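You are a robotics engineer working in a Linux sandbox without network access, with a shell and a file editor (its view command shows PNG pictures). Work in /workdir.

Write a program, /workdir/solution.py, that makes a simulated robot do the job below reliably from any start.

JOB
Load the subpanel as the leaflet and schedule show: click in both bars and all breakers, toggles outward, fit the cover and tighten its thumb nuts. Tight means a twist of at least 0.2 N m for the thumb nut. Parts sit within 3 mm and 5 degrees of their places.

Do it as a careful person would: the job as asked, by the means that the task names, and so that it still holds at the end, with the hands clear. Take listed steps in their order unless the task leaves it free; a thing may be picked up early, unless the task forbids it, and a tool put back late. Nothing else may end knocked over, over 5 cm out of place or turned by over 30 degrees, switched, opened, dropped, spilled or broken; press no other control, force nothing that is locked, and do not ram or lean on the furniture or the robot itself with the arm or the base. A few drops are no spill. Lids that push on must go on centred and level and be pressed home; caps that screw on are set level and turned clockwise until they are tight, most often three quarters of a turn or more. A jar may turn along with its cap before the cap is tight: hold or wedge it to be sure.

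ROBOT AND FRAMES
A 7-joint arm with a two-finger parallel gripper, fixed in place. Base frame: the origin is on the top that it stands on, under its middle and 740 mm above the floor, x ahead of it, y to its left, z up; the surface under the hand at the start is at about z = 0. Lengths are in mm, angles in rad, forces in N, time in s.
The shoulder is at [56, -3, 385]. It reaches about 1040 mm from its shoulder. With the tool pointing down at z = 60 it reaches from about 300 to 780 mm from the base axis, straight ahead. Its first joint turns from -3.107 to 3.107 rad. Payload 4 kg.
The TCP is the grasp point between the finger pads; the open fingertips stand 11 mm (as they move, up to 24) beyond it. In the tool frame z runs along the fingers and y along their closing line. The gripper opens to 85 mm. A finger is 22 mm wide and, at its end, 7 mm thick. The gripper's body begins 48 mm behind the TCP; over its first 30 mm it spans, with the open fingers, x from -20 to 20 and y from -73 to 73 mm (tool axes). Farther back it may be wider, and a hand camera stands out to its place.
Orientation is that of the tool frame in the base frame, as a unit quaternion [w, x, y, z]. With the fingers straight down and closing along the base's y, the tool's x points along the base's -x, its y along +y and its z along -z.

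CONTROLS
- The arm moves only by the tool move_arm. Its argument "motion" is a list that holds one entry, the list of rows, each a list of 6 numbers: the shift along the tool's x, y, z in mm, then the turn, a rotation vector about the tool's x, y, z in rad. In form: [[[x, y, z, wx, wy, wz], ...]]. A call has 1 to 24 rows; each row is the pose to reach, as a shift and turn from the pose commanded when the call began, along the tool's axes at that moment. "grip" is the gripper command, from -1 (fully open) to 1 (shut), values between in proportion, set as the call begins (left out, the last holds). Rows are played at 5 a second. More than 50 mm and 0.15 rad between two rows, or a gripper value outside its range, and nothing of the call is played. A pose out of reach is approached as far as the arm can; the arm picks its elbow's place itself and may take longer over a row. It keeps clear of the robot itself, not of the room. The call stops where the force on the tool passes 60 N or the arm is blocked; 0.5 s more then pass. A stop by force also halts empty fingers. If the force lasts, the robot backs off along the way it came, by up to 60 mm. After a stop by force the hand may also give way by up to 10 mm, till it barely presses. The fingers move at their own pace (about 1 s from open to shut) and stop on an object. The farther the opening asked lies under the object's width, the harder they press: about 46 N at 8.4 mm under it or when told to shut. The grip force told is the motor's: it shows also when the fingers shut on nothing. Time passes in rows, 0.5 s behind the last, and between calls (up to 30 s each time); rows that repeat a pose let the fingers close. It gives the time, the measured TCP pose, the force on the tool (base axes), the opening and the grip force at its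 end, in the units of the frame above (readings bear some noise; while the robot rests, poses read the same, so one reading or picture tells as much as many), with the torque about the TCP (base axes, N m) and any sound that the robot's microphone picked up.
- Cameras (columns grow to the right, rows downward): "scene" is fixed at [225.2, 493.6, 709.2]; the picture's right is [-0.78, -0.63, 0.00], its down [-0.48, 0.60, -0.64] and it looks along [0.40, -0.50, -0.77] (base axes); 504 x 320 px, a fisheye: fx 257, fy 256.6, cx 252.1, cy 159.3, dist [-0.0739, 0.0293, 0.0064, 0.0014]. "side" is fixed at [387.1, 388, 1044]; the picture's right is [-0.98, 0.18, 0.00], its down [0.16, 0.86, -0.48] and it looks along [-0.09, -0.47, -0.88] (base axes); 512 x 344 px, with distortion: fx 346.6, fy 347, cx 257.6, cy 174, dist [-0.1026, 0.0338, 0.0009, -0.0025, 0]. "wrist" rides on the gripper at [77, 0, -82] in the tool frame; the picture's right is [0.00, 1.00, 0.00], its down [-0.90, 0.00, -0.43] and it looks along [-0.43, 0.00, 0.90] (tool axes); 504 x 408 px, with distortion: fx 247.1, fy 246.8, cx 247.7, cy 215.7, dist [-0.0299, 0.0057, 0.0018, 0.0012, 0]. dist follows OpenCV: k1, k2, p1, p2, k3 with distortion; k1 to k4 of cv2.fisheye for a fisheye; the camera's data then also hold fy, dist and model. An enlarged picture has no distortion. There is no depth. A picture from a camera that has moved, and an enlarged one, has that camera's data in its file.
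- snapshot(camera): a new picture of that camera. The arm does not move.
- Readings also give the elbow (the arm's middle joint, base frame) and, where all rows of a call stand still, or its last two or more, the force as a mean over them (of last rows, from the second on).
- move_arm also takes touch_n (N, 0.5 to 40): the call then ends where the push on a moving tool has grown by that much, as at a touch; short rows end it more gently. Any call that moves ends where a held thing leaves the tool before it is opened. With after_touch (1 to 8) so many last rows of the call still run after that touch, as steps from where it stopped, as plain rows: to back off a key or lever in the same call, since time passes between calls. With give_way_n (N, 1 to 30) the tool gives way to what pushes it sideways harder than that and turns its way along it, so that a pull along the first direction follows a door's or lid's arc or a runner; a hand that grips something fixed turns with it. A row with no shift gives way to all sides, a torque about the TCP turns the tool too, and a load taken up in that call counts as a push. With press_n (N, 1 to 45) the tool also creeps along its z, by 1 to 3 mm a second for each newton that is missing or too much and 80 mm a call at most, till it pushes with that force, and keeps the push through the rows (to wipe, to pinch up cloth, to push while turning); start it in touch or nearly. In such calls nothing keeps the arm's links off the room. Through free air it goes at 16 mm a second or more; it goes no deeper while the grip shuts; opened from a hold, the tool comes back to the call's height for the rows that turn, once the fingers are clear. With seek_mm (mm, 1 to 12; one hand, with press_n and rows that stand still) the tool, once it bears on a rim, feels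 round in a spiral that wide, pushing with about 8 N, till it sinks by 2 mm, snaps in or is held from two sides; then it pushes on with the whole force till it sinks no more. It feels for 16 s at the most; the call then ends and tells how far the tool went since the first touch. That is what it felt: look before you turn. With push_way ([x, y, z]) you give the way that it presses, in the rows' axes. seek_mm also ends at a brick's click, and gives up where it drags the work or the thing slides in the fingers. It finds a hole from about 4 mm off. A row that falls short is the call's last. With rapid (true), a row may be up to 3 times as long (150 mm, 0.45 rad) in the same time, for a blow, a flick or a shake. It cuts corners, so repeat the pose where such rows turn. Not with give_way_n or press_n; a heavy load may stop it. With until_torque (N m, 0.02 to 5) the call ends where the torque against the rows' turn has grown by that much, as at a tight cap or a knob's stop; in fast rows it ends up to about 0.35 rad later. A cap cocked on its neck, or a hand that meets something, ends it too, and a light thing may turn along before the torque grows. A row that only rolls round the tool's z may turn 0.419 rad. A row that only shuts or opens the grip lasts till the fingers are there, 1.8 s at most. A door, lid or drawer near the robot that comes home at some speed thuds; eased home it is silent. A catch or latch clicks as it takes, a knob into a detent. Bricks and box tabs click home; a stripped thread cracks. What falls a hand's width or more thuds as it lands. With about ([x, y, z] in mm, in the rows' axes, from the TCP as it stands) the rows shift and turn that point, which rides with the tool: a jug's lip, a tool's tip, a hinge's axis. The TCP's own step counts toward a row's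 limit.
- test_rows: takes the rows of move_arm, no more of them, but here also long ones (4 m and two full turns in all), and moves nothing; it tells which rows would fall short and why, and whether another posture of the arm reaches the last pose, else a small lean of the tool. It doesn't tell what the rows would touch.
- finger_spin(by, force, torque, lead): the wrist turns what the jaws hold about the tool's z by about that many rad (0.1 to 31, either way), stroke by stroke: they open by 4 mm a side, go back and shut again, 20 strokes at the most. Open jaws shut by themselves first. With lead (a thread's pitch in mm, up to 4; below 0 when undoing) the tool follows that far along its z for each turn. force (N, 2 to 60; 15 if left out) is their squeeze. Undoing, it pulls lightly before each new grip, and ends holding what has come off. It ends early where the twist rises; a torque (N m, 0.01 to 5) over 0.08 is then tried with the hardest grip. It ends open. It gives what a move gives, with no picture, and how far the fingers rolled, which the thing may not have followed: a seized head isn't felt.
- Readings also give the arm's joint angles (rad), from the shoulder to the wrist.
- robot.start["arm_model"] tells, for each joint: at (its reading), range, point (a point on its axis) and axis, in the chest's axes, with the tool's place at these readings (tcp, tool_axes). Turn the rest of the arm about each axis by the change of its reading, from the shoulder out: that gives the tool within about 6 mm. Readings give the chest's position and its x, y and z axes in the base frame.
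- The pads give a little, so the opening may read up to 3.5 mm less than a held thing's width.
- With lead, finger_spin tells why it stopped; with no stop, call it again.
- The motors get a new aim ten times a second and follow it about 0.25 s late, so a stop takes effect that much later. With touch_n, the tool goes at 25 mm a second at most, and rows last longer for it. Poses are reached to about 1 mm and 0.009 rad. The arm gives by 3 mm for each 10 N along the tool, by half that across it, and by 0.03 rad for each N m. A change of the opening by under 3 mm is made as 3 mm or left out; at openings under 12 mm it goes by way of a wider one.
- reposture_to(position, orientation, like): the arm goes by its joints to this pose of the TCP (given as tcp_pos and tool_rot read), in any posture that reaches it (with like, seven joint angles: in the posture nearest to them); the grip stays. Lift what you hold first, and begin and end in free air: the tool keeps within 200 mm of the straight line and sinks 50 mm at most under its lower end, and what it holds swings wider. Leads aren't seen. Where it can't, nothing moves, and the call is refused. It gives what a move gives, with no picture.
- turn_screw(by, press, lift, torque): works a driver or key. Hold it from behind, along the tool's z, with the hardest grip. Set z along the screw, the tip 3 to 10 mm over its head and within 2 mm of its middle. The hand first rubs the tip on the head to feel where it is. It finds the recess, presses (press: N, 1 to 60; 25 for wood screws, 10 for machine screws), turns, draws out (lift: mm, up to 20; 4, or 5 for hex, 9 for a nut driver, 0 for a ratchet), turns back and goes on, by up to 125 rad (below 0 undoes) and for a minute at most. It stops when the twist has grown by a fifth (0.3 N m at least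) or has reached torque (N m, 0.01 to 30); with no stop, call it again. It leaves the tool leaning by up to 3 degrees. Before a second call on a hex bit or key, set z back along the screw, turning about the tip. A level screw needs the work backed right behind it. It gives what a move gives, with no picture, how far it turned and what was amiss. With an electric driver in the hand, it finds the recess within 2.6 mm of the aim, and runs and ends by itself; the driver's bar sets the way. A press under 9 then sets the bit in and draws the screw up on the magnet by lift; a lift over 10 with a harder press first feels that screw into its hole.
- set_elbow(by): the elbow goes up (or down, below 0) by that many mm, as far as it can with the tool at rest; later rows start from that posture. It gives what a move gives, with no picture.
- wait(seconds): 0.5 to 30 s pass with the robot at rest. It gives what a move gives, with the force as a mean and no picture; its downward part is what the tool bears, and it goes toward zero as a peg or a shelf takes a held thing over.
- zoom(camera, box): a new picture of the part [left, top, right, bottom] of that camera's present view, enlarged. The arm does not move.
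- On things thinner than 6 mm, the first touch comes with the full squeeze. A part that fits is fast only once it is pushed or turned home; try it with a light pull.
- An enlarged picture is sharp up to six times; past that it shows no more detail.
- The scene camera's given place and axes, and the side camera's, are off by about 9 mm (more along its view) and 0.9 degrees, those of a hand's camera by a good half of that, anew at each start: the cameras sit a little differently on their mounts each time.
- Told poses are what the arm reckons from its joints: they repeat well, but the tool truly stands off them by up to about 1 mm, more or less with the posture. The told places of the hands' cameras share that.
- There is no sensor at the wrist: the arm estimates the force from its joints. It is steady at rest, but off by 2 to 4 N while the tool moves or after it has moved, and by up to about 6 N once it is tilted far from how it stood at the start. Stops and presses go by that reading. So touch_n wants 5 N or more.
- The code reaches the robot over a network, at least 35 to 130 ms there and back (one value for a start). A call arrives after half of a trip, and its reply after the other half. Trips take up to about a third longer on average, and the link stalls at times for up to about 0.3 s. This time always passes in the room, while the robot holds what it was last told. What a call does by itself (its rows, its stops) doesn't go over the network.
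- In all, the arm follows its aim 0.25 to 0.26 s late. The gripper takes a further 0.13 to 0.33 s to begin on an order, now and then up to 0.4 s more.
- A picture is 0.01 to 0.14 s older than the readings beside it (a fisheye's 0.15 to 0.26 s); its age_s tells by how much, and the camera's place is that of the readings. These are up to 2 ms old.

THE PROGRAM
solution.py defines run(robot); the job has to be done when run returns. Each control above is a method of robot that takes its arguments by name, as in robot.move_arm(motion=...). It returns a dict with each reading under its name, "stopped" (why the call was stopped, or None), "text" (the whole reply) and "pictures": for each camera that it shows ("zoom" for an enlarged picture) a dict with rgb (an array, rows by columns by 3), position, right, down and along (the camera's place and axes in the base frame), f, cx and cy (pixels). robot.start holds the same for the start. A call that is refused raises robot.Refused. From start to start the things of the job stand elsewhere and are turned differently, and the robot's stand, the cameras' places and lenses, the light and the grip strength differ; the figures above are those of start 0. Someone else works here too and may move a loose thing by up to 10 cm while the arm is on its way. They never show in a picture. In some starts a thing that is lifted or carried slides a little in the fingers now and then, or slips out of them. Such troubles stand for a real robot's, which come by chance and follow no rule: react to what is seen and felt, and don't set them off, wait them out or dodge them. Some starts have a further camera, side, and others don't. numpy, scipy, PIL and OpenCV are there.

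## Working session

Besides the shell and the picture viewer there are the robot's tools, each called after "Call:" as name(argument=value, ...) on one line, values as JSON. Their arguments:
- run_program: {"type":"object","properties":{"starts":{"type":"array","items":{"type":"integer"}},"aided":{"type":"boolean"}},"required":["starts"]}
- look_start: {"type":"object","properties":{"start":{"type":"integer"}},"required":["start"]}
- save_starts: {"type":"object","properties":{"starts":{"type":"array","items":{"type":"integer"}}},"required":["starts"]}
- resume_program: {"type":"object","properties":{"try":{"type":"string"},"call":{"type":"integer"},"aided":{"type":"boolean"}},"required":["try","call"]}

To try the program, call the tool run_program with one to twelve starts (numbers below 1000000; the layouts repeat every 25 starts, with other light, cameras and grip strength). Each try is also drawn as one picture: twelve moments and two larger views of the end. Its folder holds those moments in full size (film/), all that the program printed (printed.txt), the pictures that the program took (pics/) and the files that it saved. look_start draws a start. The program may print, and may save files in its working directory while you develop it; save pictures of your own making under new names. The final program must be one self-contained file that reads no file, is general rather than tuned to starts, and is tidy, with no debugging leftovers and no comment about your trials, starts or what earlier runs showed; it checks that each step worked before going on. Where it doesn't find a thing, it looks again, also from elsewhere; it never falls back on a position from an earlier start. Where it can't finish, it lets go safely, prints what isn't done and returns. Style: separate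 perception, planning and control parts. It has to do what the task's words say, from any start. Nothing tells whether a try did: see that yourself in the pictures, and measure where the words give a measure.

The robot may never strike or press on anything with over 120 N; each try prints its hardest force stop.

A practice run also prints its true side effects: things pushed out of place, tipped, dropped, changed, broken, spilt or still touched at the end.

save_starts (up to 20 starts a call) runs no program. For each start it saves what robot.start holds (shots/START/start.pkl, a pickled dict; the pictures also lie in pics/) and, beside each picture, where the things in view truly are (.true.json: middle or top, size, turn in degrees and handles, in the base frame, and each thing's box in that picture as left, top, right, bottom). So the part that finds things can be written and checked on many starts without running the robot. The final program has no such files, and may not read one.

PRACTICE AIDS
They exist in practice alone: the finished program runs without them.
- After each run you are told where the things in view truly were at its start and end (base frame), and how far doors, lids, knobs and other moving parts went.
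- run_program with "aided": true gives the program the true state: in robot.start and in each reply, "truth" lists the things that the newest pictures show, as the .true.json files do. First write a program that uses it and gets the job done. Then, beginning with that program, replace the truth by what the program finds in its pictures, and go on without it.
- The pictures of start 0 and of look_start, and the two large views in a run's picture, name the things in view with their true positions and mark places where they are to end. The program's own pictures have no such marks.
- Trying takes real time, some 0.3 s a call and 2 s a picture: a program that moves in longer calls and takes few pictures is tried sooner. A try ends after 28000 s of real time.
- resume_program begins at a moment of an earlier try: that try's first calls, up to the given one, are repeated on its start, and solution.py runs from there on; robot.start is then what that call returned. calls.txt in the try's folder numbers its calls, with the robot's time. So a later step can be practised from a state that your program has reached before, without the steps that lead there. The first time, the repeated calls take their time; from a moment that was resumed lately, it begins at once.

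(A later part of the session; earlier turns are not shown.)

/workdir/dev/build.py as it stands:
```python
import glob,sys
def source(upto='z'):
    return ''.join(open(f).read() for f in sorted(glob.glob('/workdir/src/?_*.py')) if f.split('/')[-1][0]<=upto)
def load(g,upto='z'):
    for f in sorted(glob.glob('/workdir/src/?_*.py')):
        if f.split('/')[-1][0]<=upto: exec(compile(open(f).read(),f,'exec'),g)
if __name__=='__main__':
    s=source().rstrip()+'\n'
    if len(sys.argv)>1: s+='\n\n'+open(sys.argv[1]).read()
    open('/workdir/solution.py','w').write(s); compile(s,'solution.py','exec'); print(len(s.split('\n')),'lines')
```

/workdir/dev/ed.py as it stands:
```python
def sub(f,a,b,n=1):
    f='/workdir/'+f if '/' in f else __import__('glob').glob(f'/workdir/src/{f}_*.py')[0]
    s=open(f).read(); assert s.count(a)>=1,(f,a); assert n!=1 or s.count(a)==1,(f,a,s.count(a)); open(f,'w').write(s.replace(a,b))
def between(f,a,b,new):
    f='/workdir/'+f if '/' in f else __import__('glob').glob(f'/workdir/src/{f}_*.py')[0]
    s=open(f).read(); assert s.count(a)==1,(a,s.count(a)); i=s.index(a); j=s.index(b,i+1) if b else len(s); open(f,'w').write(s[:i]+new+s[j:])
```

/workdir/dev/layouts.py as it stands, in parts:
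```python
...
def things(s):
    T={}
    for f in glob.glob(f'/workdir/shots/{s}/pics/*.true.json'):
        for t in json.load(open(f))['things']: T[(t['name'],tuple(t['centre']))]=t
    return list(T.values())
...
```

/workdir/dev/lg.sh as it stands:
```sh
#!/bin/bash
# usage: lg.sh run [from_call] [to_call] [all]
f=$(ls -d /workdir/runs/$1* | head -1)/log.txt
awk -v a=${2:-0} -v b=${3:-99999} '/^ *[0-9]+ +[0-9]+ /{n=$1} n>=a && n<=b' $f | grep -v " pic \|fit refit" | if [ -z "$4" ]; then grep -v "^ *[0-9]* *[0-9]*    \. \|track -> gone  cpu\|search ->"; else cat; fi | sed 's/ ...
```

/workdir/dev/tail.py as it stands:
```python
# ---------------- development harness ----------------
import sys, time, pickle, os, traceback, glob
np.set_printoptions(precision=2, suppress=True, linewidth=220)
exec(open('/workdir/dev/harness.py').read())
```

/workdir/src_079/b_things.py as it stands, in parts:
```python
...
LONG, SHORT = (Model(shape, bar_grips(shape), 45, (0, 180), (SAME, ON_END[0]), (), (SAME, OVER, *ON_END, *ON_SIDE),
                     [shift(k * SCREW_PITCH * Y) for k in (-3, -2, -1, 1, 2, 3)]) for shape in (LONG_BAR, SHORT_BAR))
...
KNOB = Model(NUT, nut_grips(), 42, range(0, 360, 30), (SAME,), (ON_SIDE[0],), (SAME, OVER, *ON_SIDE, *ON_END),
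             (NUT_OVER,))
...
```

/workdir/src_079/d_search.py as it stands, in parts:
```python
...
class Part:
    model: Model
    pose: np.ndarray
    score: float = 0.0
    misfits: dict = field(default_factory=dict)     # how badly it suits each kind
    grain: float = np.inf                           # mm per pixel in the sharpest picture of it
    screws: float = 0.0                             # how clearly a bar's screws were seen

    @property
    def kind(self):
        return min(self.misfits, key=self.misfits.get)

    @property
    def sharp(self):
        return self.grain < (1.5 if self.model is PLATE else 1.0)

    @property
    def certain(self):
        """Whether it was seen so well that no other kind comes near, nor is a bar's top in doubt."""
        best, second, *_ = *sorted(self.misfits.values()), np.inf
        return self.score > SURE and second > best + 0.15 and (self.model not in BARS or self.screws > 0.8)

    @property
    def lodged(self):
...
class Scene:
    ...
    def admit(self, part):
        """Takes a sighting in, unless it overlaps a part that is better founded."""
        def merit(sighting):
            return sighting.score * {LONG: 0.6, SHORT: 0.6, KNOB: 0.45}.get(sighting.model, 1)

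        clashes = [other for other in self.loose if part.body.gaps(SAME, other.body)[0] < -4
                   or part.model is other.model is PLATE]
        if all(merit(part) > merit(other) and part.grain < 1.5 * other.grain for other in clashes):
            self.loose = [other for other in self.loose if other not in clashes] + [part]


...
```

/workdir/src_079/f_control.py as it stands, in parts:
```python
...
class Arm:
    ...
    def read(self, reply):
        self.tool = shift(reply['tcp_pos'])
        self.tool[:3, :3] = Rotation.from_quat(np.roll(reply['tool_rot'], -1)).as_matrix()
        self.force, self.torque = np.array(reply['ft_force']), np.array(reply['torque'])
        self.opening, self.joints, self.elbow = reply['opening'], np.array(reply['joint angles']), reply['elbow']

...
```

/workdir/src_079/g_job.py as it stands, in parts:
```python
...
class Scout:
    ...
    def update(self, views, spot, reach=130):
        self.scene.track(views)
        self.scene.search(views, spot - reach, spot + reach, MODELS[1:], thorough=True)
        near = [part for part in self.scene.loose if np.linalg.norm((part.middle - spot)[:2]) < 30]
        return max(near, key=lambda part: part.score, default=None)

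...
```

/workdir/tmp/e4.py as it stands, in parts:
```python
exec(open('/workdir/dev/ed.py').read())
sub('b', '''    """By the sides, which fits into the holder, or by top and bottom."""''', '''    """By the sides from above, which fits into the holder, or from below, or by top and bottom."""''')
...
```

View /workdir/tmp/m.png

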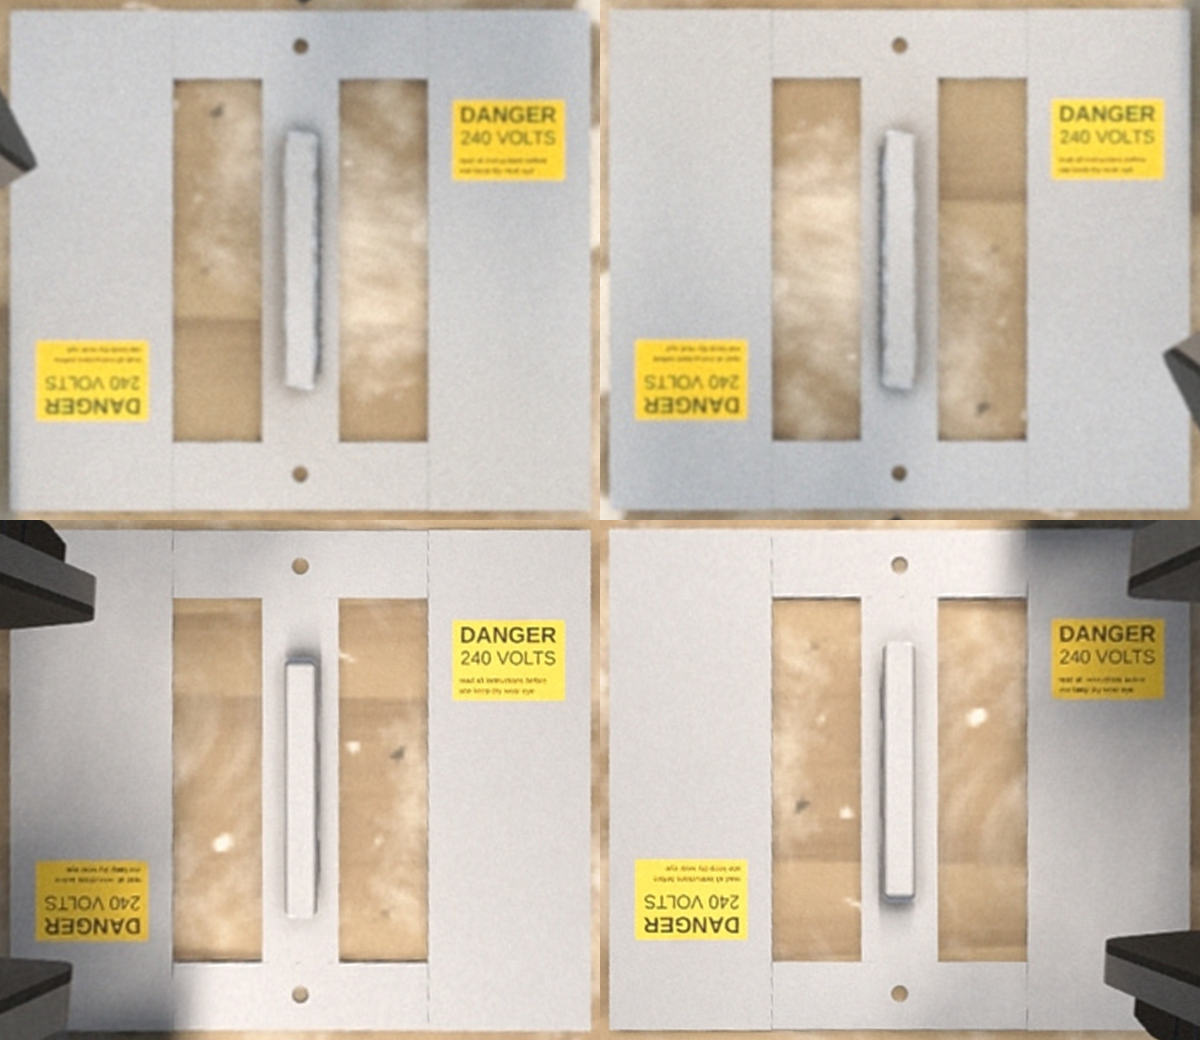

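```bash
cd /workdir; W=190 dev/lg.sh 079_start496 690 800 | grep -v "fit confirm" | head -30 | cut -c1-190; echo; W=190 dev/lg.sh 079_start496 60 140 | grep -v "fit confirm" | head -40 | cut -c1-190
```

```text
 693 1481 let_go snaps=12 pops=0
 696 1485 fill ===== 12 arc fault breaker right column, place 5
 696 1485 inspect <arc fault [268 356 34] +z s=0.58 g=0.3 mis=0.56/0.81>
 699 1489 track -> gone <20 A brea [311 -45 38] -x s=0.39 g=0.3 mis=0.37/0.74> cpu=0.2
 699 1489 inspect -> <thumb nut [263 384 13] +y s=0.58 g=1.1> cpu=3.7
 699 1489 tour 
 742 1566 track -> gone <20 A brea [311 -45 38] -x s=0.39 g=0.3 mis=0.37/0.74> <cover [ 235 -241 9] +z s=0.60 g=1.5> cpu=0.4
 742 1566 inspect <arc fault [269 357 34] +z s=0.53 g=0.3 mis=0.48/0.86>
 745 1579 track -> gone <20 A brea [311 -45 38] -x s=0.39 g=0.3 mis=0.37/0.74> <cover [ 235 -241 9] +z s=0.60 g=1.5> cpu=0.2
 745 1579 inspect -> <thumb nut [263 384 13] +y s=0.58 g=1.1> cpu=4.9
 745 1579 inspect <20 A brea [402 348 12] +y s=0.61 g=0.4 mis=0.16/1.47>
 748 1585 track -> gone <20 A brea [311 -45 38] -x s=0.39 g=0.3 mis=0.37/0.74> <cover [ 235 -241 9] +z s=0.60 g=1.5> cpu=0.1
 748 1585 inspect -> <20 A brea [401 348 12] +y s=0.61 g=0.3 mis=0.18/1.20> cpu=4.2
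 748 1585 tour 
 794 1669 track -> gone <cover [ 235 -241 9] +z s=0.60 g=1.5> <thumb nut [263 384 13] +y s=0.58 g=1.1> cpu=0.4
 794 1669 inspect <arc fault [268 356 34] +z s=0.49 g=0.3 mis=0.51/0.76>
 798 1688 track -> gone <cover [ 235 -241 9] +z s=0.60 g=1.5> <thumb nut [263 384 13] +y s=0.58 g=1.1> cpu=0.2
 800 1697 track -> gone <cover [ 235 -241 9] +z s=0.60 g=1.5> <thumb nut [263 384 13] +y s=0.58 g=1.1> cpu=0.1
 800 1697 inspect -> <arc fault [269 356 34] +z s=0.60 g=0.3 mis=0.28/0.74> cpu=7.0
 800 1697 pick_up <arc fault [269 356 34] +z s=0.60 g=0.3 mis=0.28/0.74>

 86 227 survey -> 2 boards
<cover [ 235 -241 9] +z s=0.70 g=1.6>
<20 A brea [300 466 12] +y s=0.54 g=1.5 mis=0.07/1.11>
<15 A brea [ 73 342 12] -y s=0.51 g=1.4 mis=0.13/1.48>
<15 A brea [229 578 12] -y s=0.50 g=1.6 mis=0.09/1.51>
<range bre [459 648 25] +y s=0.49 g=1.3 mis=0.18/1.66>
<ground fa [203 363 34] +z s=0.49 g=1.4 mis=0.31/0.53>
<20 A brea [401 348 12] +y s=0.48 g=1.5 mis=0.07/1.11>
<20 A brea [108 575 12] +y s=0.48 g=1.5 mis=0.03/1.47>
<arc fault [395 428 12] +y s=0.47 g=1.4 mis=0.20/0.50>
<ground fa [477 142 12] -y s=0.47 g=1.4 mis=0.18/0.61>
<15 A brea [325 591 12] -y s=0.47 g=1.4 mis=0.03/1.60>
<arc fault [268 356 34] +z s=0.45 g=1.4 mis=0.31/0.68>
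<dryer bre [462 510 25] -y s=0.37 g=1.4 mis=0.18/1.66>
<neutral b [288 -52 7] -x s=0.53 g=1.5 scr=0.0>
<ground ba [ 485 -208 7] -x s=0.64 g=1.5 scr=0.0>
<thumb nut [488 46 7] +z s=0.70 g=1.4>
<thumb nut [ 550 -209 8] +z s=0.67 g=1.6> cpu=103.2
 86 227 fill ===== 0 neutral bar left holder
 86 227 inspect <neutral b [288 -52 7] -x s=0.53 g=1.5 scr=0.0>
 91 277 track -> gone <20 A brea [311 -45 38] -x s=0.39 g=0.3 mis=0.37/0.74> cpu=0.1
 91 277 inspect -> None cpu=12.1
 91 277 tour 
 137 364 track -> gone <20 A brea [311 -45 38] -x s=0.39 g=0.3 mis=0.37/0.74> cpu=1.6
 137 364 inspect <neutral b [287 -52 7] -x s=0.69 g=1.4 scr=0.0>
 140 384 track -> gone <20 A brea [311 -45 38] -x s=0.39 g=0.3 mis=0.37/0.74> cpu=0.1
```

```bash
cd /workdir; W=190 dev/lg.sh 079_start490 450 470 all | grep -v "fit confirm" | head -40 | cut -c1-200; echo; W=190 dev/lg.sh 079_start490 720 738 all | grep -v "fit confirm" | head -30 | cut -c1-200;  W=220 dev/lg.sh 079_start488 574 584 all | cut -c1-230
```

```text
 450 952 . 15 p [321.5 8.6 159.4] F [-0.1 2.7 1.2] Tz 0.27 op 41.9 q [-0.2 0.5 -0.2 2.3 0. 0.5 -0.7] el 759
 451 952 in_hand s=0.54 seen=0.43 w=250 [-0.6 -0.6 -1.6 0.1 -0. 0. ] 
 451 952 carry -> place=True tilt=8 cpu=1.4
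 451 952 install 
 451 952 fit install s=0.60 seen=0.15 [-0.3 -0.1 0.1 -0. -0. 0.1]
 452 954 . 1 p [319.7 11.6 160.2] F [ 0.7 2.1 -1.3] Tz 0.32 op 41.9 q [-0.2 0.5 -0.2 2.3 0. 0.5 -0.7] el 760
 453 958 . 14 touch_n=10 p [320.2 12. 93.5] F [2.2 2.5 0.7] Tz 0.19 op 41.9 q [-0.2 0.7 -0.2 2.4 0. 0.2 -0.7] el 711
 454 959 . 1 p [322.4 9.5 92.3] F [-1.5 0.5 -0.1] Tz 0.13 op 41.9 q [-0.2 0.7 -0.2 2.4 0.1 0.2 -0.7] el 710
 455 960 . 6 touch_n=8.0 p [322.7 9.4 88.5] F [1.4 1.2 0.9] Tz 0.18 op 41.9 q [-0.2 0.7 -0.1 2.4 0.1 0.2 -0.7] el 706 stopped in row 4: touch
 456 960 in_hand s=0.63 seen=0.19 w=185 [ 0.1 -1. -1. 0. -0.1 0. ] 
 457 968 . 5 press_n=10 push_way= seek_mm=3 p [322.6 7.6 88.8] F [-0.1 1.1 2.5] Tz 0.14 op 41.9 q [-0.2 0.7 -0.2 2.4 0. 0.2 -0.7] el 706 the tool went since the first touch: [-0.1, -1.7, 0.3
 458 970 . 5 press_n=32 push_way= p [322.3 8.8 87.1] F [-1.3 5.6 29.6] Tz 0.15 op 41.9 q [-0.2 0.7 -0.2 2.4 0. 0.2 -0.7] el 705 heard: snap, snap
 458 970 let_go snaps=9 pops=1
 459 971 . 1 p [322.2 8.8 87.1] F [0.5 5.4 3.4] Tz 0.22 op 41.9 q [-0.2 0.7 -0.2 2.4 0. 0.2 -0.7] el 705
 460 972 . 1 p [322.3 8.8 87.1] F [-0.2 1.4 -2.5] Tz 0.24 op 41.9 q [-0.2 0.7 -0.2 2.4 0. 0.2 -0.7] el 705
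 461 973 . 1 grip=-0.15 p [323.4 8.9 87.3] F [ 1.1 1.9 -1.3] Tz 0.12 op 49.3 q [-0.2 0.7 -0.2 2.4 0. 0.2 -0.7] el 705
 462 974 . 3 p [326.4 5. 122.4] F [0.6 2.1 1.2] Tz -0.04 op 49.3 q [-0.2 0.6 -0.2 2.3 0. 0.3 -0.7] el 734
 462 974 fill ===== 8 20 A breaker right column, place 1
 462 974 inspect <20 A brea [657 9 12] +y s=0.55 g=0.4 mis=0.13/1.28>
 463 976 . 8 p [611.1 16. 172. ] F [0.7 1.7 0.7] Tz 0.14 op 49.3 q [-0. 0.7 -0.1 1.8 0.3 0.4 -0.5] el 711
 465 976 track -> gone cpu=0.5
 465 976 search -> 9 cpu=6.3
 465 976 inspect -> <20 A brea [656 9 12] +y s=0.67 g=0.3 mis=0.13/1.42> cpu=6.9
 465 976 pick_up <20 A brea [656 9 12] +y s=0.67 g=0.3 mis=0.13/1.42>
 466 986 . 1 grip=-0.27 p [611. 15.7 172.3] F [1.7 1.1 1.2] Tz 0.15 op 54.4 q [-0. 0.7 -0.1 1.8 0.3 0.4 -0.5] el 712
 467 989 . 14 p [634. -46.9 51.4] F [0.1 2.3 1.1] Tz 0.18 op 54.4 q [-1. 1.5 -1.1 1.4 0.6 0.7 1.4] el 400
 468 993 . set_elbow by=300 p [634.1 -46.3 52. ] F [0.9 2.2 1.7] Tz 0.07 op 54.4 q [-0.6 1.2 -0.2 1.4 -0.8 0.8 2.3] el 535 OOR row 1
 470 994 . 1 p [633.9 -46.2 51.7] F [0.9 2.2 1.7] Tz 0.07 op 54.4 q [-0.6 1.2 -0.2 1.4 -0.8 0.8 2.3] el 534

 720 1473 . 1 p [267.6 -52.3 89.9] F [ 0.1 2.1 -1. ] Tz 0.21 op 41.9 q [-0.4 0.7 0. 2.4 -0.4 0.3 0. ] el 702
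 721 1474 . 1 p [267.5 -52.2 90.3] F [ 0.4 2.8 -1. ] Tz 0.12 op 41.9 q [-0.4 0.7 0. 2.4 -0.4 0.3 0. ] el 704
 722 1475 . 1 p [267.5 -52.2 89.8] F [-0.5 2.2 -0.2] Tz 0.1 op 41.9 q [-0.4 0.7 0. 2.4 -0.4 0.3 0. ] el 703
 723 1476 . 6 touch_n=8.0 p [267.6 -52.6 89.6] F [-0.1 3.2 -0.7] Tz -0.07 op 41.9 q [-0.4 0.7 0. 2.4 -0.4 0.3 0. ] el 703 stopped in row 3: touch
 724 1476 in_hand s=0.64 seen=0.21 w=204 [ 0. 0.1 0.1 0. -0. 0.1] 
 725 1486 . 5 press_n=10 push_way= seek_mm=3 p [266.7 -53.8 84.8] F [0.8 2.2 1.5] Tz -0.03 op 41.9 q [-0.4 0.7 0. 2.4 -0.4 0.3 0. ] el 698 the tool went since the first touch: [-0.5, -1.4, 0
 726 1487 . 5 press_n=32 push_way= p [266.8 -52.8 83.3] F [ 2.2 6.8 30.6] Tz -0.22 op 41.9 q [-0.4 0.7 0. 2.4 -0.4 0.3 0. ] el 696 heard: snap, snap
 726 1487 let_go snaps=16 pops=2
 727 1488 . 1 p [266.8 -52.7 83.3] F [ 0.4 7.7 -0.9] Tz -0.03 op 41.9 q [-0.4 0.7 0. 2.4 -0.4 0.3 0. ] el 696
 728 1491 . 1 grip=-0.15 p [266.8 -52.7 83.3] F [1.2 2.2 1.7] Tz 0.02 op 49.3 q [-0.4 0.7 0. 2.4 -0.4 0.3 0. ] el 696
 729 1492 . 3 p [274.5 -60.5 117. ] F [2.5 1.4 0.4] Tz -0.05 op 49.3 q [-0.4 0.6 0.1 2.4 -0.3 0.4 0. ] el 726
 729 1492 fill ===== 14 cover on the studs
 729 1492 inspect <cover [ 96 -315 9] +z s=0.80 g=1.4>
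 730 1496 . 19 p [ 144.6 -308.1 281.4] F [2.4 2.7 0.9] Tz 0.05 op 49.3 q [-0.1 0.5 1.3 2.1 -0.2 0.9 -1.5] el 756
 731 1499 . set_elbow by=300 p [ 144.8 -308.3 281.1] F [1.3 1.6 1.3] Tz 0.13 op 49.3 q [-0.8 0.3 0.2 2.1 0.3 0.9 -2.1] el 790 OOR row 1
 733 1499 track -> gone <20 A brea [518 274 12] +y s=0.63 g=0.3 mis=0.21/1.41> cpu=0.1
 733 1499 search -> 5 cpu=0.4
 733 1499 inspect -> <cover [ 96 -316 9] +z s=0.84 g=1.1> cpu=0.7
 733 1499 pick_up <cover [ 96 -316 9] +z s=0.84 g=1.1>
 734 1501 . 1 grip=0.34 p [ 144.7 -308.1 280.9] F [1.3 1.6 1.3] Tz 0.13 op 28.0 q [-0.8 0.3 0.2 2.1 0.3 0.9 -2.1] el 790
 735 1506 . 20 p [ 104.9 -322.2 63.9] F [0.3 2.7 1.3] Tz 0.19 op 28.0 q [-1.5 0.8 -0.3 2.1 0.8 0.5 -0. ] el 668
 737 1507 . 1 p [ 102.8 -321.6 64.2] F [0.7 3.4 1.1] Tz 0.12 op 28.0 q [-1.5 0.8 -0.3 2.1 0.8 0.5 -0. ] el 669
 738 1509 . 7 touch_n=12 p [ 98.1 -317.3 30. ] F [0.2 1.4 0.8] Tz 0.13 op 28.0 q [-1.5 0.9 -0.2 2.1 0.9 0.3 -0.1] el 643
 574 1218 fit confirm s=0.61 seen=0.51 [ 0.5 -0.1 0.3 -0.1 -0.2 -0. ]
 574 1218 fit confirm s=0.49 seen=0.51 [ 0.1 -0. 0.2 0.1 -0.2 -0. ]
 575 1219 . 1 p [125.7 505. 52.9] F [-0.8 -0.3 -1.4] Tz -0.2 op 85.1 q [ 1.6 0.9 0.3 1.9 -1.3 0.3 -1.5] el 642
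 576 1221 . 7 touch_n=12 p [122.4 513.1 20. ] F [ 0.5 0.6 -0.7] Tz -0.17 op 85.1 q [ 1.5 1. 0.2 1.9 -1.4 0.3 -1.4] el 615
 577 1222 . 1 p [122.5 512.9 20.1] F [ 0.6 0.6 -0.8] Tz -0.17 op 85.1 q [ 1.5 1. 0.2 1.9 -1.4 0.3 -1.4] el 615
 578 1224 . 1 grip=1.0 p [122.5 512.9 20.4] F [ 0.7 0.8 -0.7] Tz -0.04 op 75.9 q [ 1.5 1. 0.2 1.9 -1.4 0.3 -1.4] el 615
 579 1225 . 3 p [122.5 512.4 40. ] F [ 0.2 0.4 -4.8] Tz -0.05 op 75.9 q [ 1.6 0.9 0.3 1.9 -1.3 0.3 -1.5] el 629
 579 1225 pick_up -> w=76 tilt=15 cpu=1.1
 580 1233 . 21 p [150.1 517.5 76.7] F [3.6 1.4 1.9] Tz -0.34 op 75.9 q [ 1.9 1.2 0.1 1.4 0.8 1.1 -2.8] el 540 OOR row 15 (row 15: the arm would meet the robot's body; short by 3.0 mm and 0.052 rad)
 580 1233 SETBACK the arm was held up on its way: out of reach
 580 1233 PRINT arc fault breaker, right column, place 2: the arm was held up on its way: out of reach; trying again
 580 1233 recover 
 581 1237 . 14 p [ 63.8 469.2 45.8] F [-0.6 1.8 -1.2] Tz -0.21 op 75.9 q [ 1. 1.1 -0.6 1.7 0.5 0.6 -1.8] el 590
 582 1240 . set_elbow by=300 p [ 63.7 468.5 46.1] F [-0.2 1.5 -2.9] Tz -0.09 op 75.9 q [ 1.3 1. -0.1 1.7 -0.4 0.5 -1.1] el 627 OOR row 1
 583 1240 in_hand s=0.57 seen=0.44 w=330 [ 0.2 0.2 -0.6 -0. 0.1 0. ] 
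 583 1240 carry -> place=False tilt=15 cpu=1.5
 583 1240 set_down 
 584 1242 . 1 p [ 64.5 468.7 46.7] F [-0.5 1.3 -2.7] Tz -0.02 op 75.9 q [ 1.3 1. -0.1 1.7 -0.4 0.5 -1.1] el 628
```

```bash
cd /workdir; W=150 dev/lg.sh 079_start492 76 235 | grep -v "track ->\|PRINT" | awk '/fit confirm/{c++; if(c>2) next} !/fit confirm/{c=0} {print}' | head -70 | cut -c1-150
```

```text
 77 242 inspect -> <neutral b [581 -49 7] +x s=0.61 g=0.3 scr=2.0> cpu=12.9
 77 242 pick_up <neutral b [581 -49 7] +x s=0.61 g=0.3 scr=2.0>
 80 249 fit confirm s=0.60 seen=0.96 [-0.4 -0.1 -1.1 -0.1 0. 0.1]
 80 249 fit confirm s=0.54 seen=0.78 [-0.2 0.5 -0. -0.2 -0. 0. ]
 86 257 SETBACK it slipped out of the fingers
 86 257 recover 
 90 262 inspect <neutral b [582 -48 7] -x s=0.81 g=1.4 scr=0.0>
 95 290 inspect -> <neutral b [581 -48 7] -x s=0.51 g=0.3 scr=1.0> cpu=11.1
 95 290 pick_up <neutral b [581 -48 7] -x s=0.51 g=0.3 scr=1.0>
 98 296 fit confirm s=0.56 seen=0.95 [ 0.4 -0.4 -0. 0.2 0. 0.1]
 98 296 fit confirm s=0.49 seen=0.82 [ 0. -0.1 -0. -0.4 0. 0. ]
 103 303 pick_up -> w=18 tilt=0 cpu=2.1
 105 305 SETBACK it slipped out of the fingers
 105 305 recover 
 109 310 inspect <neutral b [582 -50 7] -x s=0.78 g=1.4 scr=0.0>
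 118 347 inspect -> <neutral b [583 -51 7] +x s=0.60 g=0.3 scr=2.0> cpu=12.3
 118 347 pick_up <neutral b [583 -51 7] +x s=0.60 g=0.3 scr=2.0>
 122 355 fit confirm s=0.61 seen=0.95 [-0.3 0.1 -0.5 -0.4 -0. 0.1]
 122 355 fit confirm s=0.57 seen=0.78 [-0.3 0.4 -0. -0.1 -0. 0. ]
 127 362 pick_up -> w=18 tilt=0 cpu=1.9
 131 371 in_hand s=0.62 seen=0.66 w=197 [ 0.2 -0.1 0.4 0.2 -0. 0.1] 
 131 371 carry -> place=False tilt=0 cpu=1.1
 131 371 set_down 
 133 376 let_go snaps=0 pops=0
 135 378 pick_up <neutral b [ 610 -110 7] +x s=0.60 g=0.3 scr=2.0>
 140 394 fit confirm s=0.56 seen=0.93 [-0.1 -0.1 -0.4 -0.3 0. 0. ]
 140 394 fit confirm s=0.51 seen=0.78 [-0.2 0.6 0. -0. 0. 0. ]
 145 401 pick_up -> w=18 tilt=45 cpu=2.5
 148 409 in_hand s=0.51 seen=0.73 w=121 [-0.4 0.6 0.4 -0.1 -0. 0. ] 
 148 409 carry -> place=False tilt=45 cpu=2.9
 148 409 set_down 
 150 414 let_go snaps=0 pops=0
 152 416 pick_up <neutral b [ 29 329 70] -y s=0.60 g=0.3 scr=2.0>
 155 425 fit confirm s=0.47 seen=0.93 [ 1.8 -0. -1.2 -0. 0.4 0. ]
 155 425 fit confirm s=0.49 seen=0.79 [-0. -0. -0.2 0. 0.1 -0.1]
 160 431 pick_up -> w=14 tilt=60 cpu=2.2
 162 435 SETBACK it slipped out of the fingers
 162 435 recover 
 167 441 check_panel [309.4 249.7 -0. 0. -0. -89.9]
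 169 452 fit track_panel s=0.23 seen=0.68 [ 11.4 -12.1 -0. 0. -0. 1.5]
 169 452 fit track_panel s=0.24 seen=0.70 [11.6 -4.7 -0. 0. -0. 1.1]
 169 452 fit track_panel s=0.31 seen=0.71 [10.7 0.1 -0. -0. -0. -0.1]
 169 452 fit track_panel s=0.23 seen=0.70 [11.4 4.9 -0. -0. -0. -1.2]
 169 452 fit track_panel s=0.23 seen=0.70 [ 10.7 -12.1 -0. -0. -0. -0.3]
 169 452 fit track_panel s=0.24 seen=0.69 [-6.6 12.2 0. -0. -0. -0.1]
 169 452 fit track_panel s=0.24 seen=0.70 [-7.9 -4.7 0. 0. -0. 1.2]
 169 452 fit track_panel s=0.31 seen=0.71 [-6.7 0.1 0. -0. -0. -0.1]
 169 452 fit track_panel s=0.23 seen=0.70 [-7. 4.4 0. 0. -0. 0.9]
 169 452 fit track_panel s=0.22 seen=0.70 [-7.2 12.3 0. 0. -0. 1.1]
 169 452 fit track_panel s=0.41 seen=0.70 [ 0.2 12.2 -0. 0. 0. 0. ]
 169 452 fit track_panel s=0.41 seen=0.71 [ 0.2 -7.8 -0. 0. 0. 0. ]
 169 452 fit track_panel s=0.55 seen=0.72 [ 0.1 0. -0. -0. -0. -0. ]
 169 452 fit track_panel s=0.40 seen=0.71 [ 0.1 7.8 -0. 0. 0. 0.2]
 169 452 fit track_panel s=0.40 seen=0.70 [ 0.1 -12.1 -0. 0. 0. 0.1]
 169 452 fit track_panel s=0.22 seen=0.70 [ 7.4 -11.6 -0. 0. 0. 0.1]
 169 452 fit track_panel s=0.24 seen=0.70 [ 9.4 -5.3 -0. 0. -0. 1.8]
 169 452 fit track_panel s=0.32 seen=0.71 [ 7.3 0. -0. -0. -0. -0. ]
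 169 452 fit track_panel s=0.24 seen=0.70 [ 7.4 8. -0. 0. 0. 0.3]
 169 452 fit track_panel s=0.23 seen=0.69 [ 7.5 12.5 -0. -0. -0. -0.1]
 169 452 fit track_panel s=0.24 seen=0.69 [-12.6 12.2 0. 0. 0. 0. ]
 169 452 fit track_panel s=0.24 seen=0.69 [-12.6 -7.8 0. 0. 0. 0. ]
 169 452 fit track_panel s=0.32 seen=0.71 [-12.6 0. 0. 0. 0. 0. ]
 169 452 fit track_panel s=0.25 seen=0.70 [-12.4 3.8 0. 0. 0. 0.3]
 169 452 fit track_panel s=0.23 seen=0.69 [-11.7 12.6 0. -0. -0. -0.7]
 169 452 check_panel -> [309.4 249.7 -0. 0. -0. -89.9] cpu=2.4
 169 452 inspect <neutral b [106 297 9] +z s=0.50 g=1.5 scr=1.0>
 177 473 inspect -> <neutral b [105 296 7] +x s=0.58 g=0.4 scr=2.0> cpu=7.8
 177 473 pick_up <neutral b [105 296 7] +x s=0.58 g=0.4 scr=2.0>
 180 479 fit confirm s=0.57 seen=0.93 [-0.4 -0.3 -0.7 0.2 -0. 0. ]
 180 479 fit confirm s=0.48 seen=0.79 [-0.1 0.2 0.3 -0.4 -0. 0. ]
```

```bash
cd /workdir; W=150 dev/lg.sh 079_start492 488 580 | grep -v "track ->\|PRINT" | awk '/fit confirm/{c++; if(c>1) next} !/fit confirm/{c=0} {print}' | head -36 | cut -c1-150; echo;  W=150 dev/lg.sh 079_start493 636 750 | grep -v "track ->\|PRINT" | awk '/fit confirm/{c++; if(c>1) next} !/fit confirm/{c=0} {print}' | head -40 | cut -c1-150
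```

```text
 489 1050 pick_up -> w=42 tilt=0 cpu=1.1
 491 1052 SETBACK it slipped out of the fingers
 491 1052 recover 
 506 1079 fit track_panel s=0.46 seen=1.46 [ 0.4 0.5 -0. 0. -0. 0. ]
 518 1127 fit track_panel s=0.48 seen=2.66 [ 0.2 -0.2 -0. -0. -0. -0.1]
 518 1127 pick_up <15 A brea [259 280 38] -y s=0.30 g=0.9 mis=0.50/1.42>
 521 1163 fit confirm s=0.32 seen=0.31 [-0.1 -0.3 5.7 0. 0.4 -0. ]
 521 1163 SETBACK it is no longer where it was
 521 1163 recover 
 533 1184 fit track_panel s=0.49 seen=2.58 [-0.3 -0.4 0. 0. -0. 0. ]
 533 1184 pick_up <15 A brea [260 281 33] -y s=0.31 g=1.2 mis=0.42/1.18>
 535 1217 fit confirm s=0.45 seen=0.39 [ 5.3 -0.2 1.4 0. 0.2 0. ]
 535 1217 SETBACK it is no longer where it was
 535 1217 recover 
 535 1217 check_panel [309.4 249.4 0. -0. -0. -89.8]
 537 1220 fit track_panel s=0.20 seen=0.51 [ 11.6 -11.4 -0. -0. -0. -1.6]
 537 1220 fit track_panel s=0.21 seen=0.52 [12. -5.2 -0. -0. -0. -1.7]
 537 1220 fit track_panel s=0.30 seen=0.52 [14.1 -0.1 -0. 0. -0. 0. ]
 537 1220 fit track_panel s=0.24 seen=0.53 [14. 3.3 -0. 0. -0. 0.1]
 537 1220 fit track_panel s=0.19 seen=0.53 [12.2 12.8 -0. -0. -0. -1.7]
 537 1220 fit track_panel s=0.23 seen=0.51 [ -5.8 -11. 0. -0. -0. -0.1]
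 537 1220 fit track_panel s=0.22 seen=0.52 [-0.5 -4.4 0. 0. -0. 1. ]
 537 1220 fit track_panel s=0.31 seen=0.52 [-0.6 -0.1 0. -0. -0. -0. ]
 537 1220 fit track_panel s=0.21 seen=0.53 [-5.4 5.6 0. 0. -0. 1.8]
 537 1220 fit track_panel s=0.22 seen=0.53 [ -5.9 -12. 0. 0. -0. 0.1]
 537 1220 fit track_panel s=0.34 seen=0.51 [ 0.1 -10.7 -0. 0. -0. 0. ]
 537 1220 fit track_panel s=0.38 seen=0.52 [ 0.1 -5.2 -0. -0. -0. -0. ]
 537 1220 fit track_panel s=0.55 seen=0.52 [ 0. -0.1 -0. -0. -0. -0. ]
 537 1220 fit track_panel s=0.39 seen=0.53 [ 0. 3.6 -0. 0. -0. 0.1]
 537 1220 fit track_panel s=0.37 seen=0.52 [ -0. -12.2 0. 0. -0. 0.1]
 537 1220 fit track_panel s=0.21 seen=0.50 [ 2.5 -11.1 -0. -0. -0. -0. ]
 537 1220 fit track_panel s=0.23 seen=0.50 [ 2.8 -4.2 -0. 0. -0. 0.7]
 537 1220 fit track_panel s=0.31 seen=0.50 [ 2.4 -0.1 -0. -0. -0. -0. ]
 537 1220 fit track_panel s=0.22 seen=0.51 [-0.8 5.1 0. 0. -0. 1.9]
 537 1220 fit track_panel s=0.20 seen=0.50 [ 2.6 11.8 -0. -0. -0. -0.8]
 537 1220 fit track_panel s=0.18 seen=0.50 [ -0.3 -10.5 0. -0. -0. -0. ]

 637 1304 pick_up -> w=76 tilt=30 cpu=1.2
 639 1307 SETBACK it slipped out of the fingers
 639 1307 recover 
 643 1314 inspect <range bre [353 750 25] +y s=0.48 g=1.3 mis=0.20/1.94>
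 646 1328 inspect -> <range bre [354 750 25] +y s=0.68 g=0.4 mis=0.06/1.90> cpu=5.3
 646 1328 pick_up <range bre [354 750 25] +y s=0.68 g=0.4 mis=0.06/1.90>
 649 1340 fit confirm s=0.71 seen=0.46 [-0.4 -0.6 2.2 -0.1 0.2 0. ]
 654 1347 pick_up -> w=76 tilt=30 cpu=1.1
 656 1350 in_hand s=0.72 seen=0.41 w=766 [-0. 0.5 -0.6 -0. -0. -0. ] 
 656 1350 carry -> place=False tilt=30 cpu=3.1
 656 1350 set_down 
 658 1357 let_go snaps=11 pops=0
 660 1359 pick_up <range bre [246 510 25] +y s=0.68 g=0.4 mis=0.06/1.90>
 666 1372 fit confirm s=0.70 seen=0.43 [ 0. -0.1 0.5 -0. -0.4 0. ]
 673 1380 pick_up -> w=42 tilt=60 cpu=1.2
 676 1387 in_hand s=0.58 seen=0.43 w=478 [ 0.4 18.3 2.1 46.3 0. -0.1] SLID
 678 1390 in_hand s=0.59 seen=0.43 w=499 [ 0.4 18.4 2.3 46.1 -0. -0.1] SLID
 680 1396 in_hand s=0.70 seen=0.32 w=453 [ -0.4 -14.8 11.4 -45.6 -0.1 0.1] SLID
 682 1398 in_hand s=0.61 seen=0.42 w=451 [ -0.4 -24.4 -0.4 0.3 -0. 0.1] SLID
 684 1401 in_hand s=0.59 seen=0.42 w=504 [-0.1 0.1 0.1 -0. 0. 0. ] 
 684 1401 carry -> place=False tilt=14 cpu=9.3
 684 1401 set_down 
 686 1405 let_go snaps=11 pops=0
 688 1408 pick_up <range bre [246 510 25] +y s=0.68 g=0.4 mis=0.06/1.90>
 691 1414 fit confirm s=0.08 seen=0.43 [-0.7 0.1 -2. -0. 2.5 0. ]
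 691 1414 SETBACK it is no longer where it was
 691 1414 recover 
 691 1414 inspect <range bre [246 510 25] +y s=0.68 g=0.4 mis=0.06/1.90>
 694 1416 inspect -> None cpu=4.7
 694 1416 inspect <range bre [202 539 25] +y s=0.69 g=0.3 mis=0.10/1.94>
 697 1422 inspect -> <range bre [201 539 25] +y s=0.61 g=0.4 mis=0.10/1.89> cpu=5.6
 697 1422 pick_up <range bre [201 539 25] +y s=0.61 g=0.4 mis=0.10/1.89>
 699 1431 fit confirm s=0.75 seen=0.41 [-0.7 -0.2 0.4 0. 0.1 0. ]
 704 1437 pick_up -> w=42 tilt=53 cpu=1.3
 708 1445 in_hand s=0.54 seen=0.43 w=369 [-0.3 14.7 -3.3 40.3 -0.2 0. ] SLID
 710 1448 in_hand s=0.57 seen=0.43 w=442 [-0. 18.2 -0.4 40.1 -0.2 -0.1] SLID
 712 1454 in_hand s=0.50 seen=0.43 w=332 [ 0. -0.2 0. 0. 0.2 -0. ] 
 712 1454 carry -> place=False tilt=13 cpu=6.5
 712 1454 set_down 
 714 1458 let_go snaps=11 pops=0
```

```bash
cd /workdir; python - <<'E'
exec(open('/workdir/dev/ed.py').read())
sub('d',"""        def merit(sighting):
            return sighting.score * {LONG: 0.6, SHORT: 0.6, KNOB: 0.45}.get(sighting.model, 1)

""","")
sub('d',"if all(merit(part) > merit(other) and","if all(part.merit > other.merit and")
sub('d',"""    @property
    def sharp(self):
""","""    @property
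    def merit(self):
        \"\"\"The score, less for the small and plain shapes that also fit the features of other things.\"\"\"
        return self.score * {LONG: 0.6, SHORT: 0.6, KNOB: 0.45}.get(self.model, 1)

    @property
    def sharp(self):
""")
sub('g',"return max(near, key=lambda part: part.score, default=None)","return max(near, key=lambda part: part.merit, default=None)")
E
python dev/build.py dev/tail.py; for r in runs/07[79]_*; do grep -h "inspect" $r/log.txt | awk -v r=$r '/inspect </{a=$4$5} /inspect ->/{b=$5$6; if(a!=b) print r, $1, a, b}'; done | sed 's/runs.//' | head -70
```

```text
2530 lines
077_start478 719 <arcfault Nonecpu=3.5
077_start484 157 <dryerbre Nonecpu=6.9
077_start487 117 <groundba Nonecpu=3.2
077_start487 666 <groundfa <arcfault
079_start491 436 <groundfa Nonecpu=4.8
079_start492 586 <15A Nonecpu=7.3
079_start492 859 <20A <thumbnut
079_start493 694 <rangebre Nonecpu=4.7
079_start493 723 <rangebre Nonecpu=5.5
079_start494 163 <groundba Nonecpu=2.2
079_start496 91 <neutralb Nonecpu=12.1
079_start496 349 <groundfa <arcfault
079_start496 699 <arcfault <thumbnut
079_start496 745 <arcfault <thumbnut
079_start498 301 <dryerbre Nonecpu=7.6
079_start499 486 <groundfa <arcfault
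079_start499 627 <groundfa <arcfault
```

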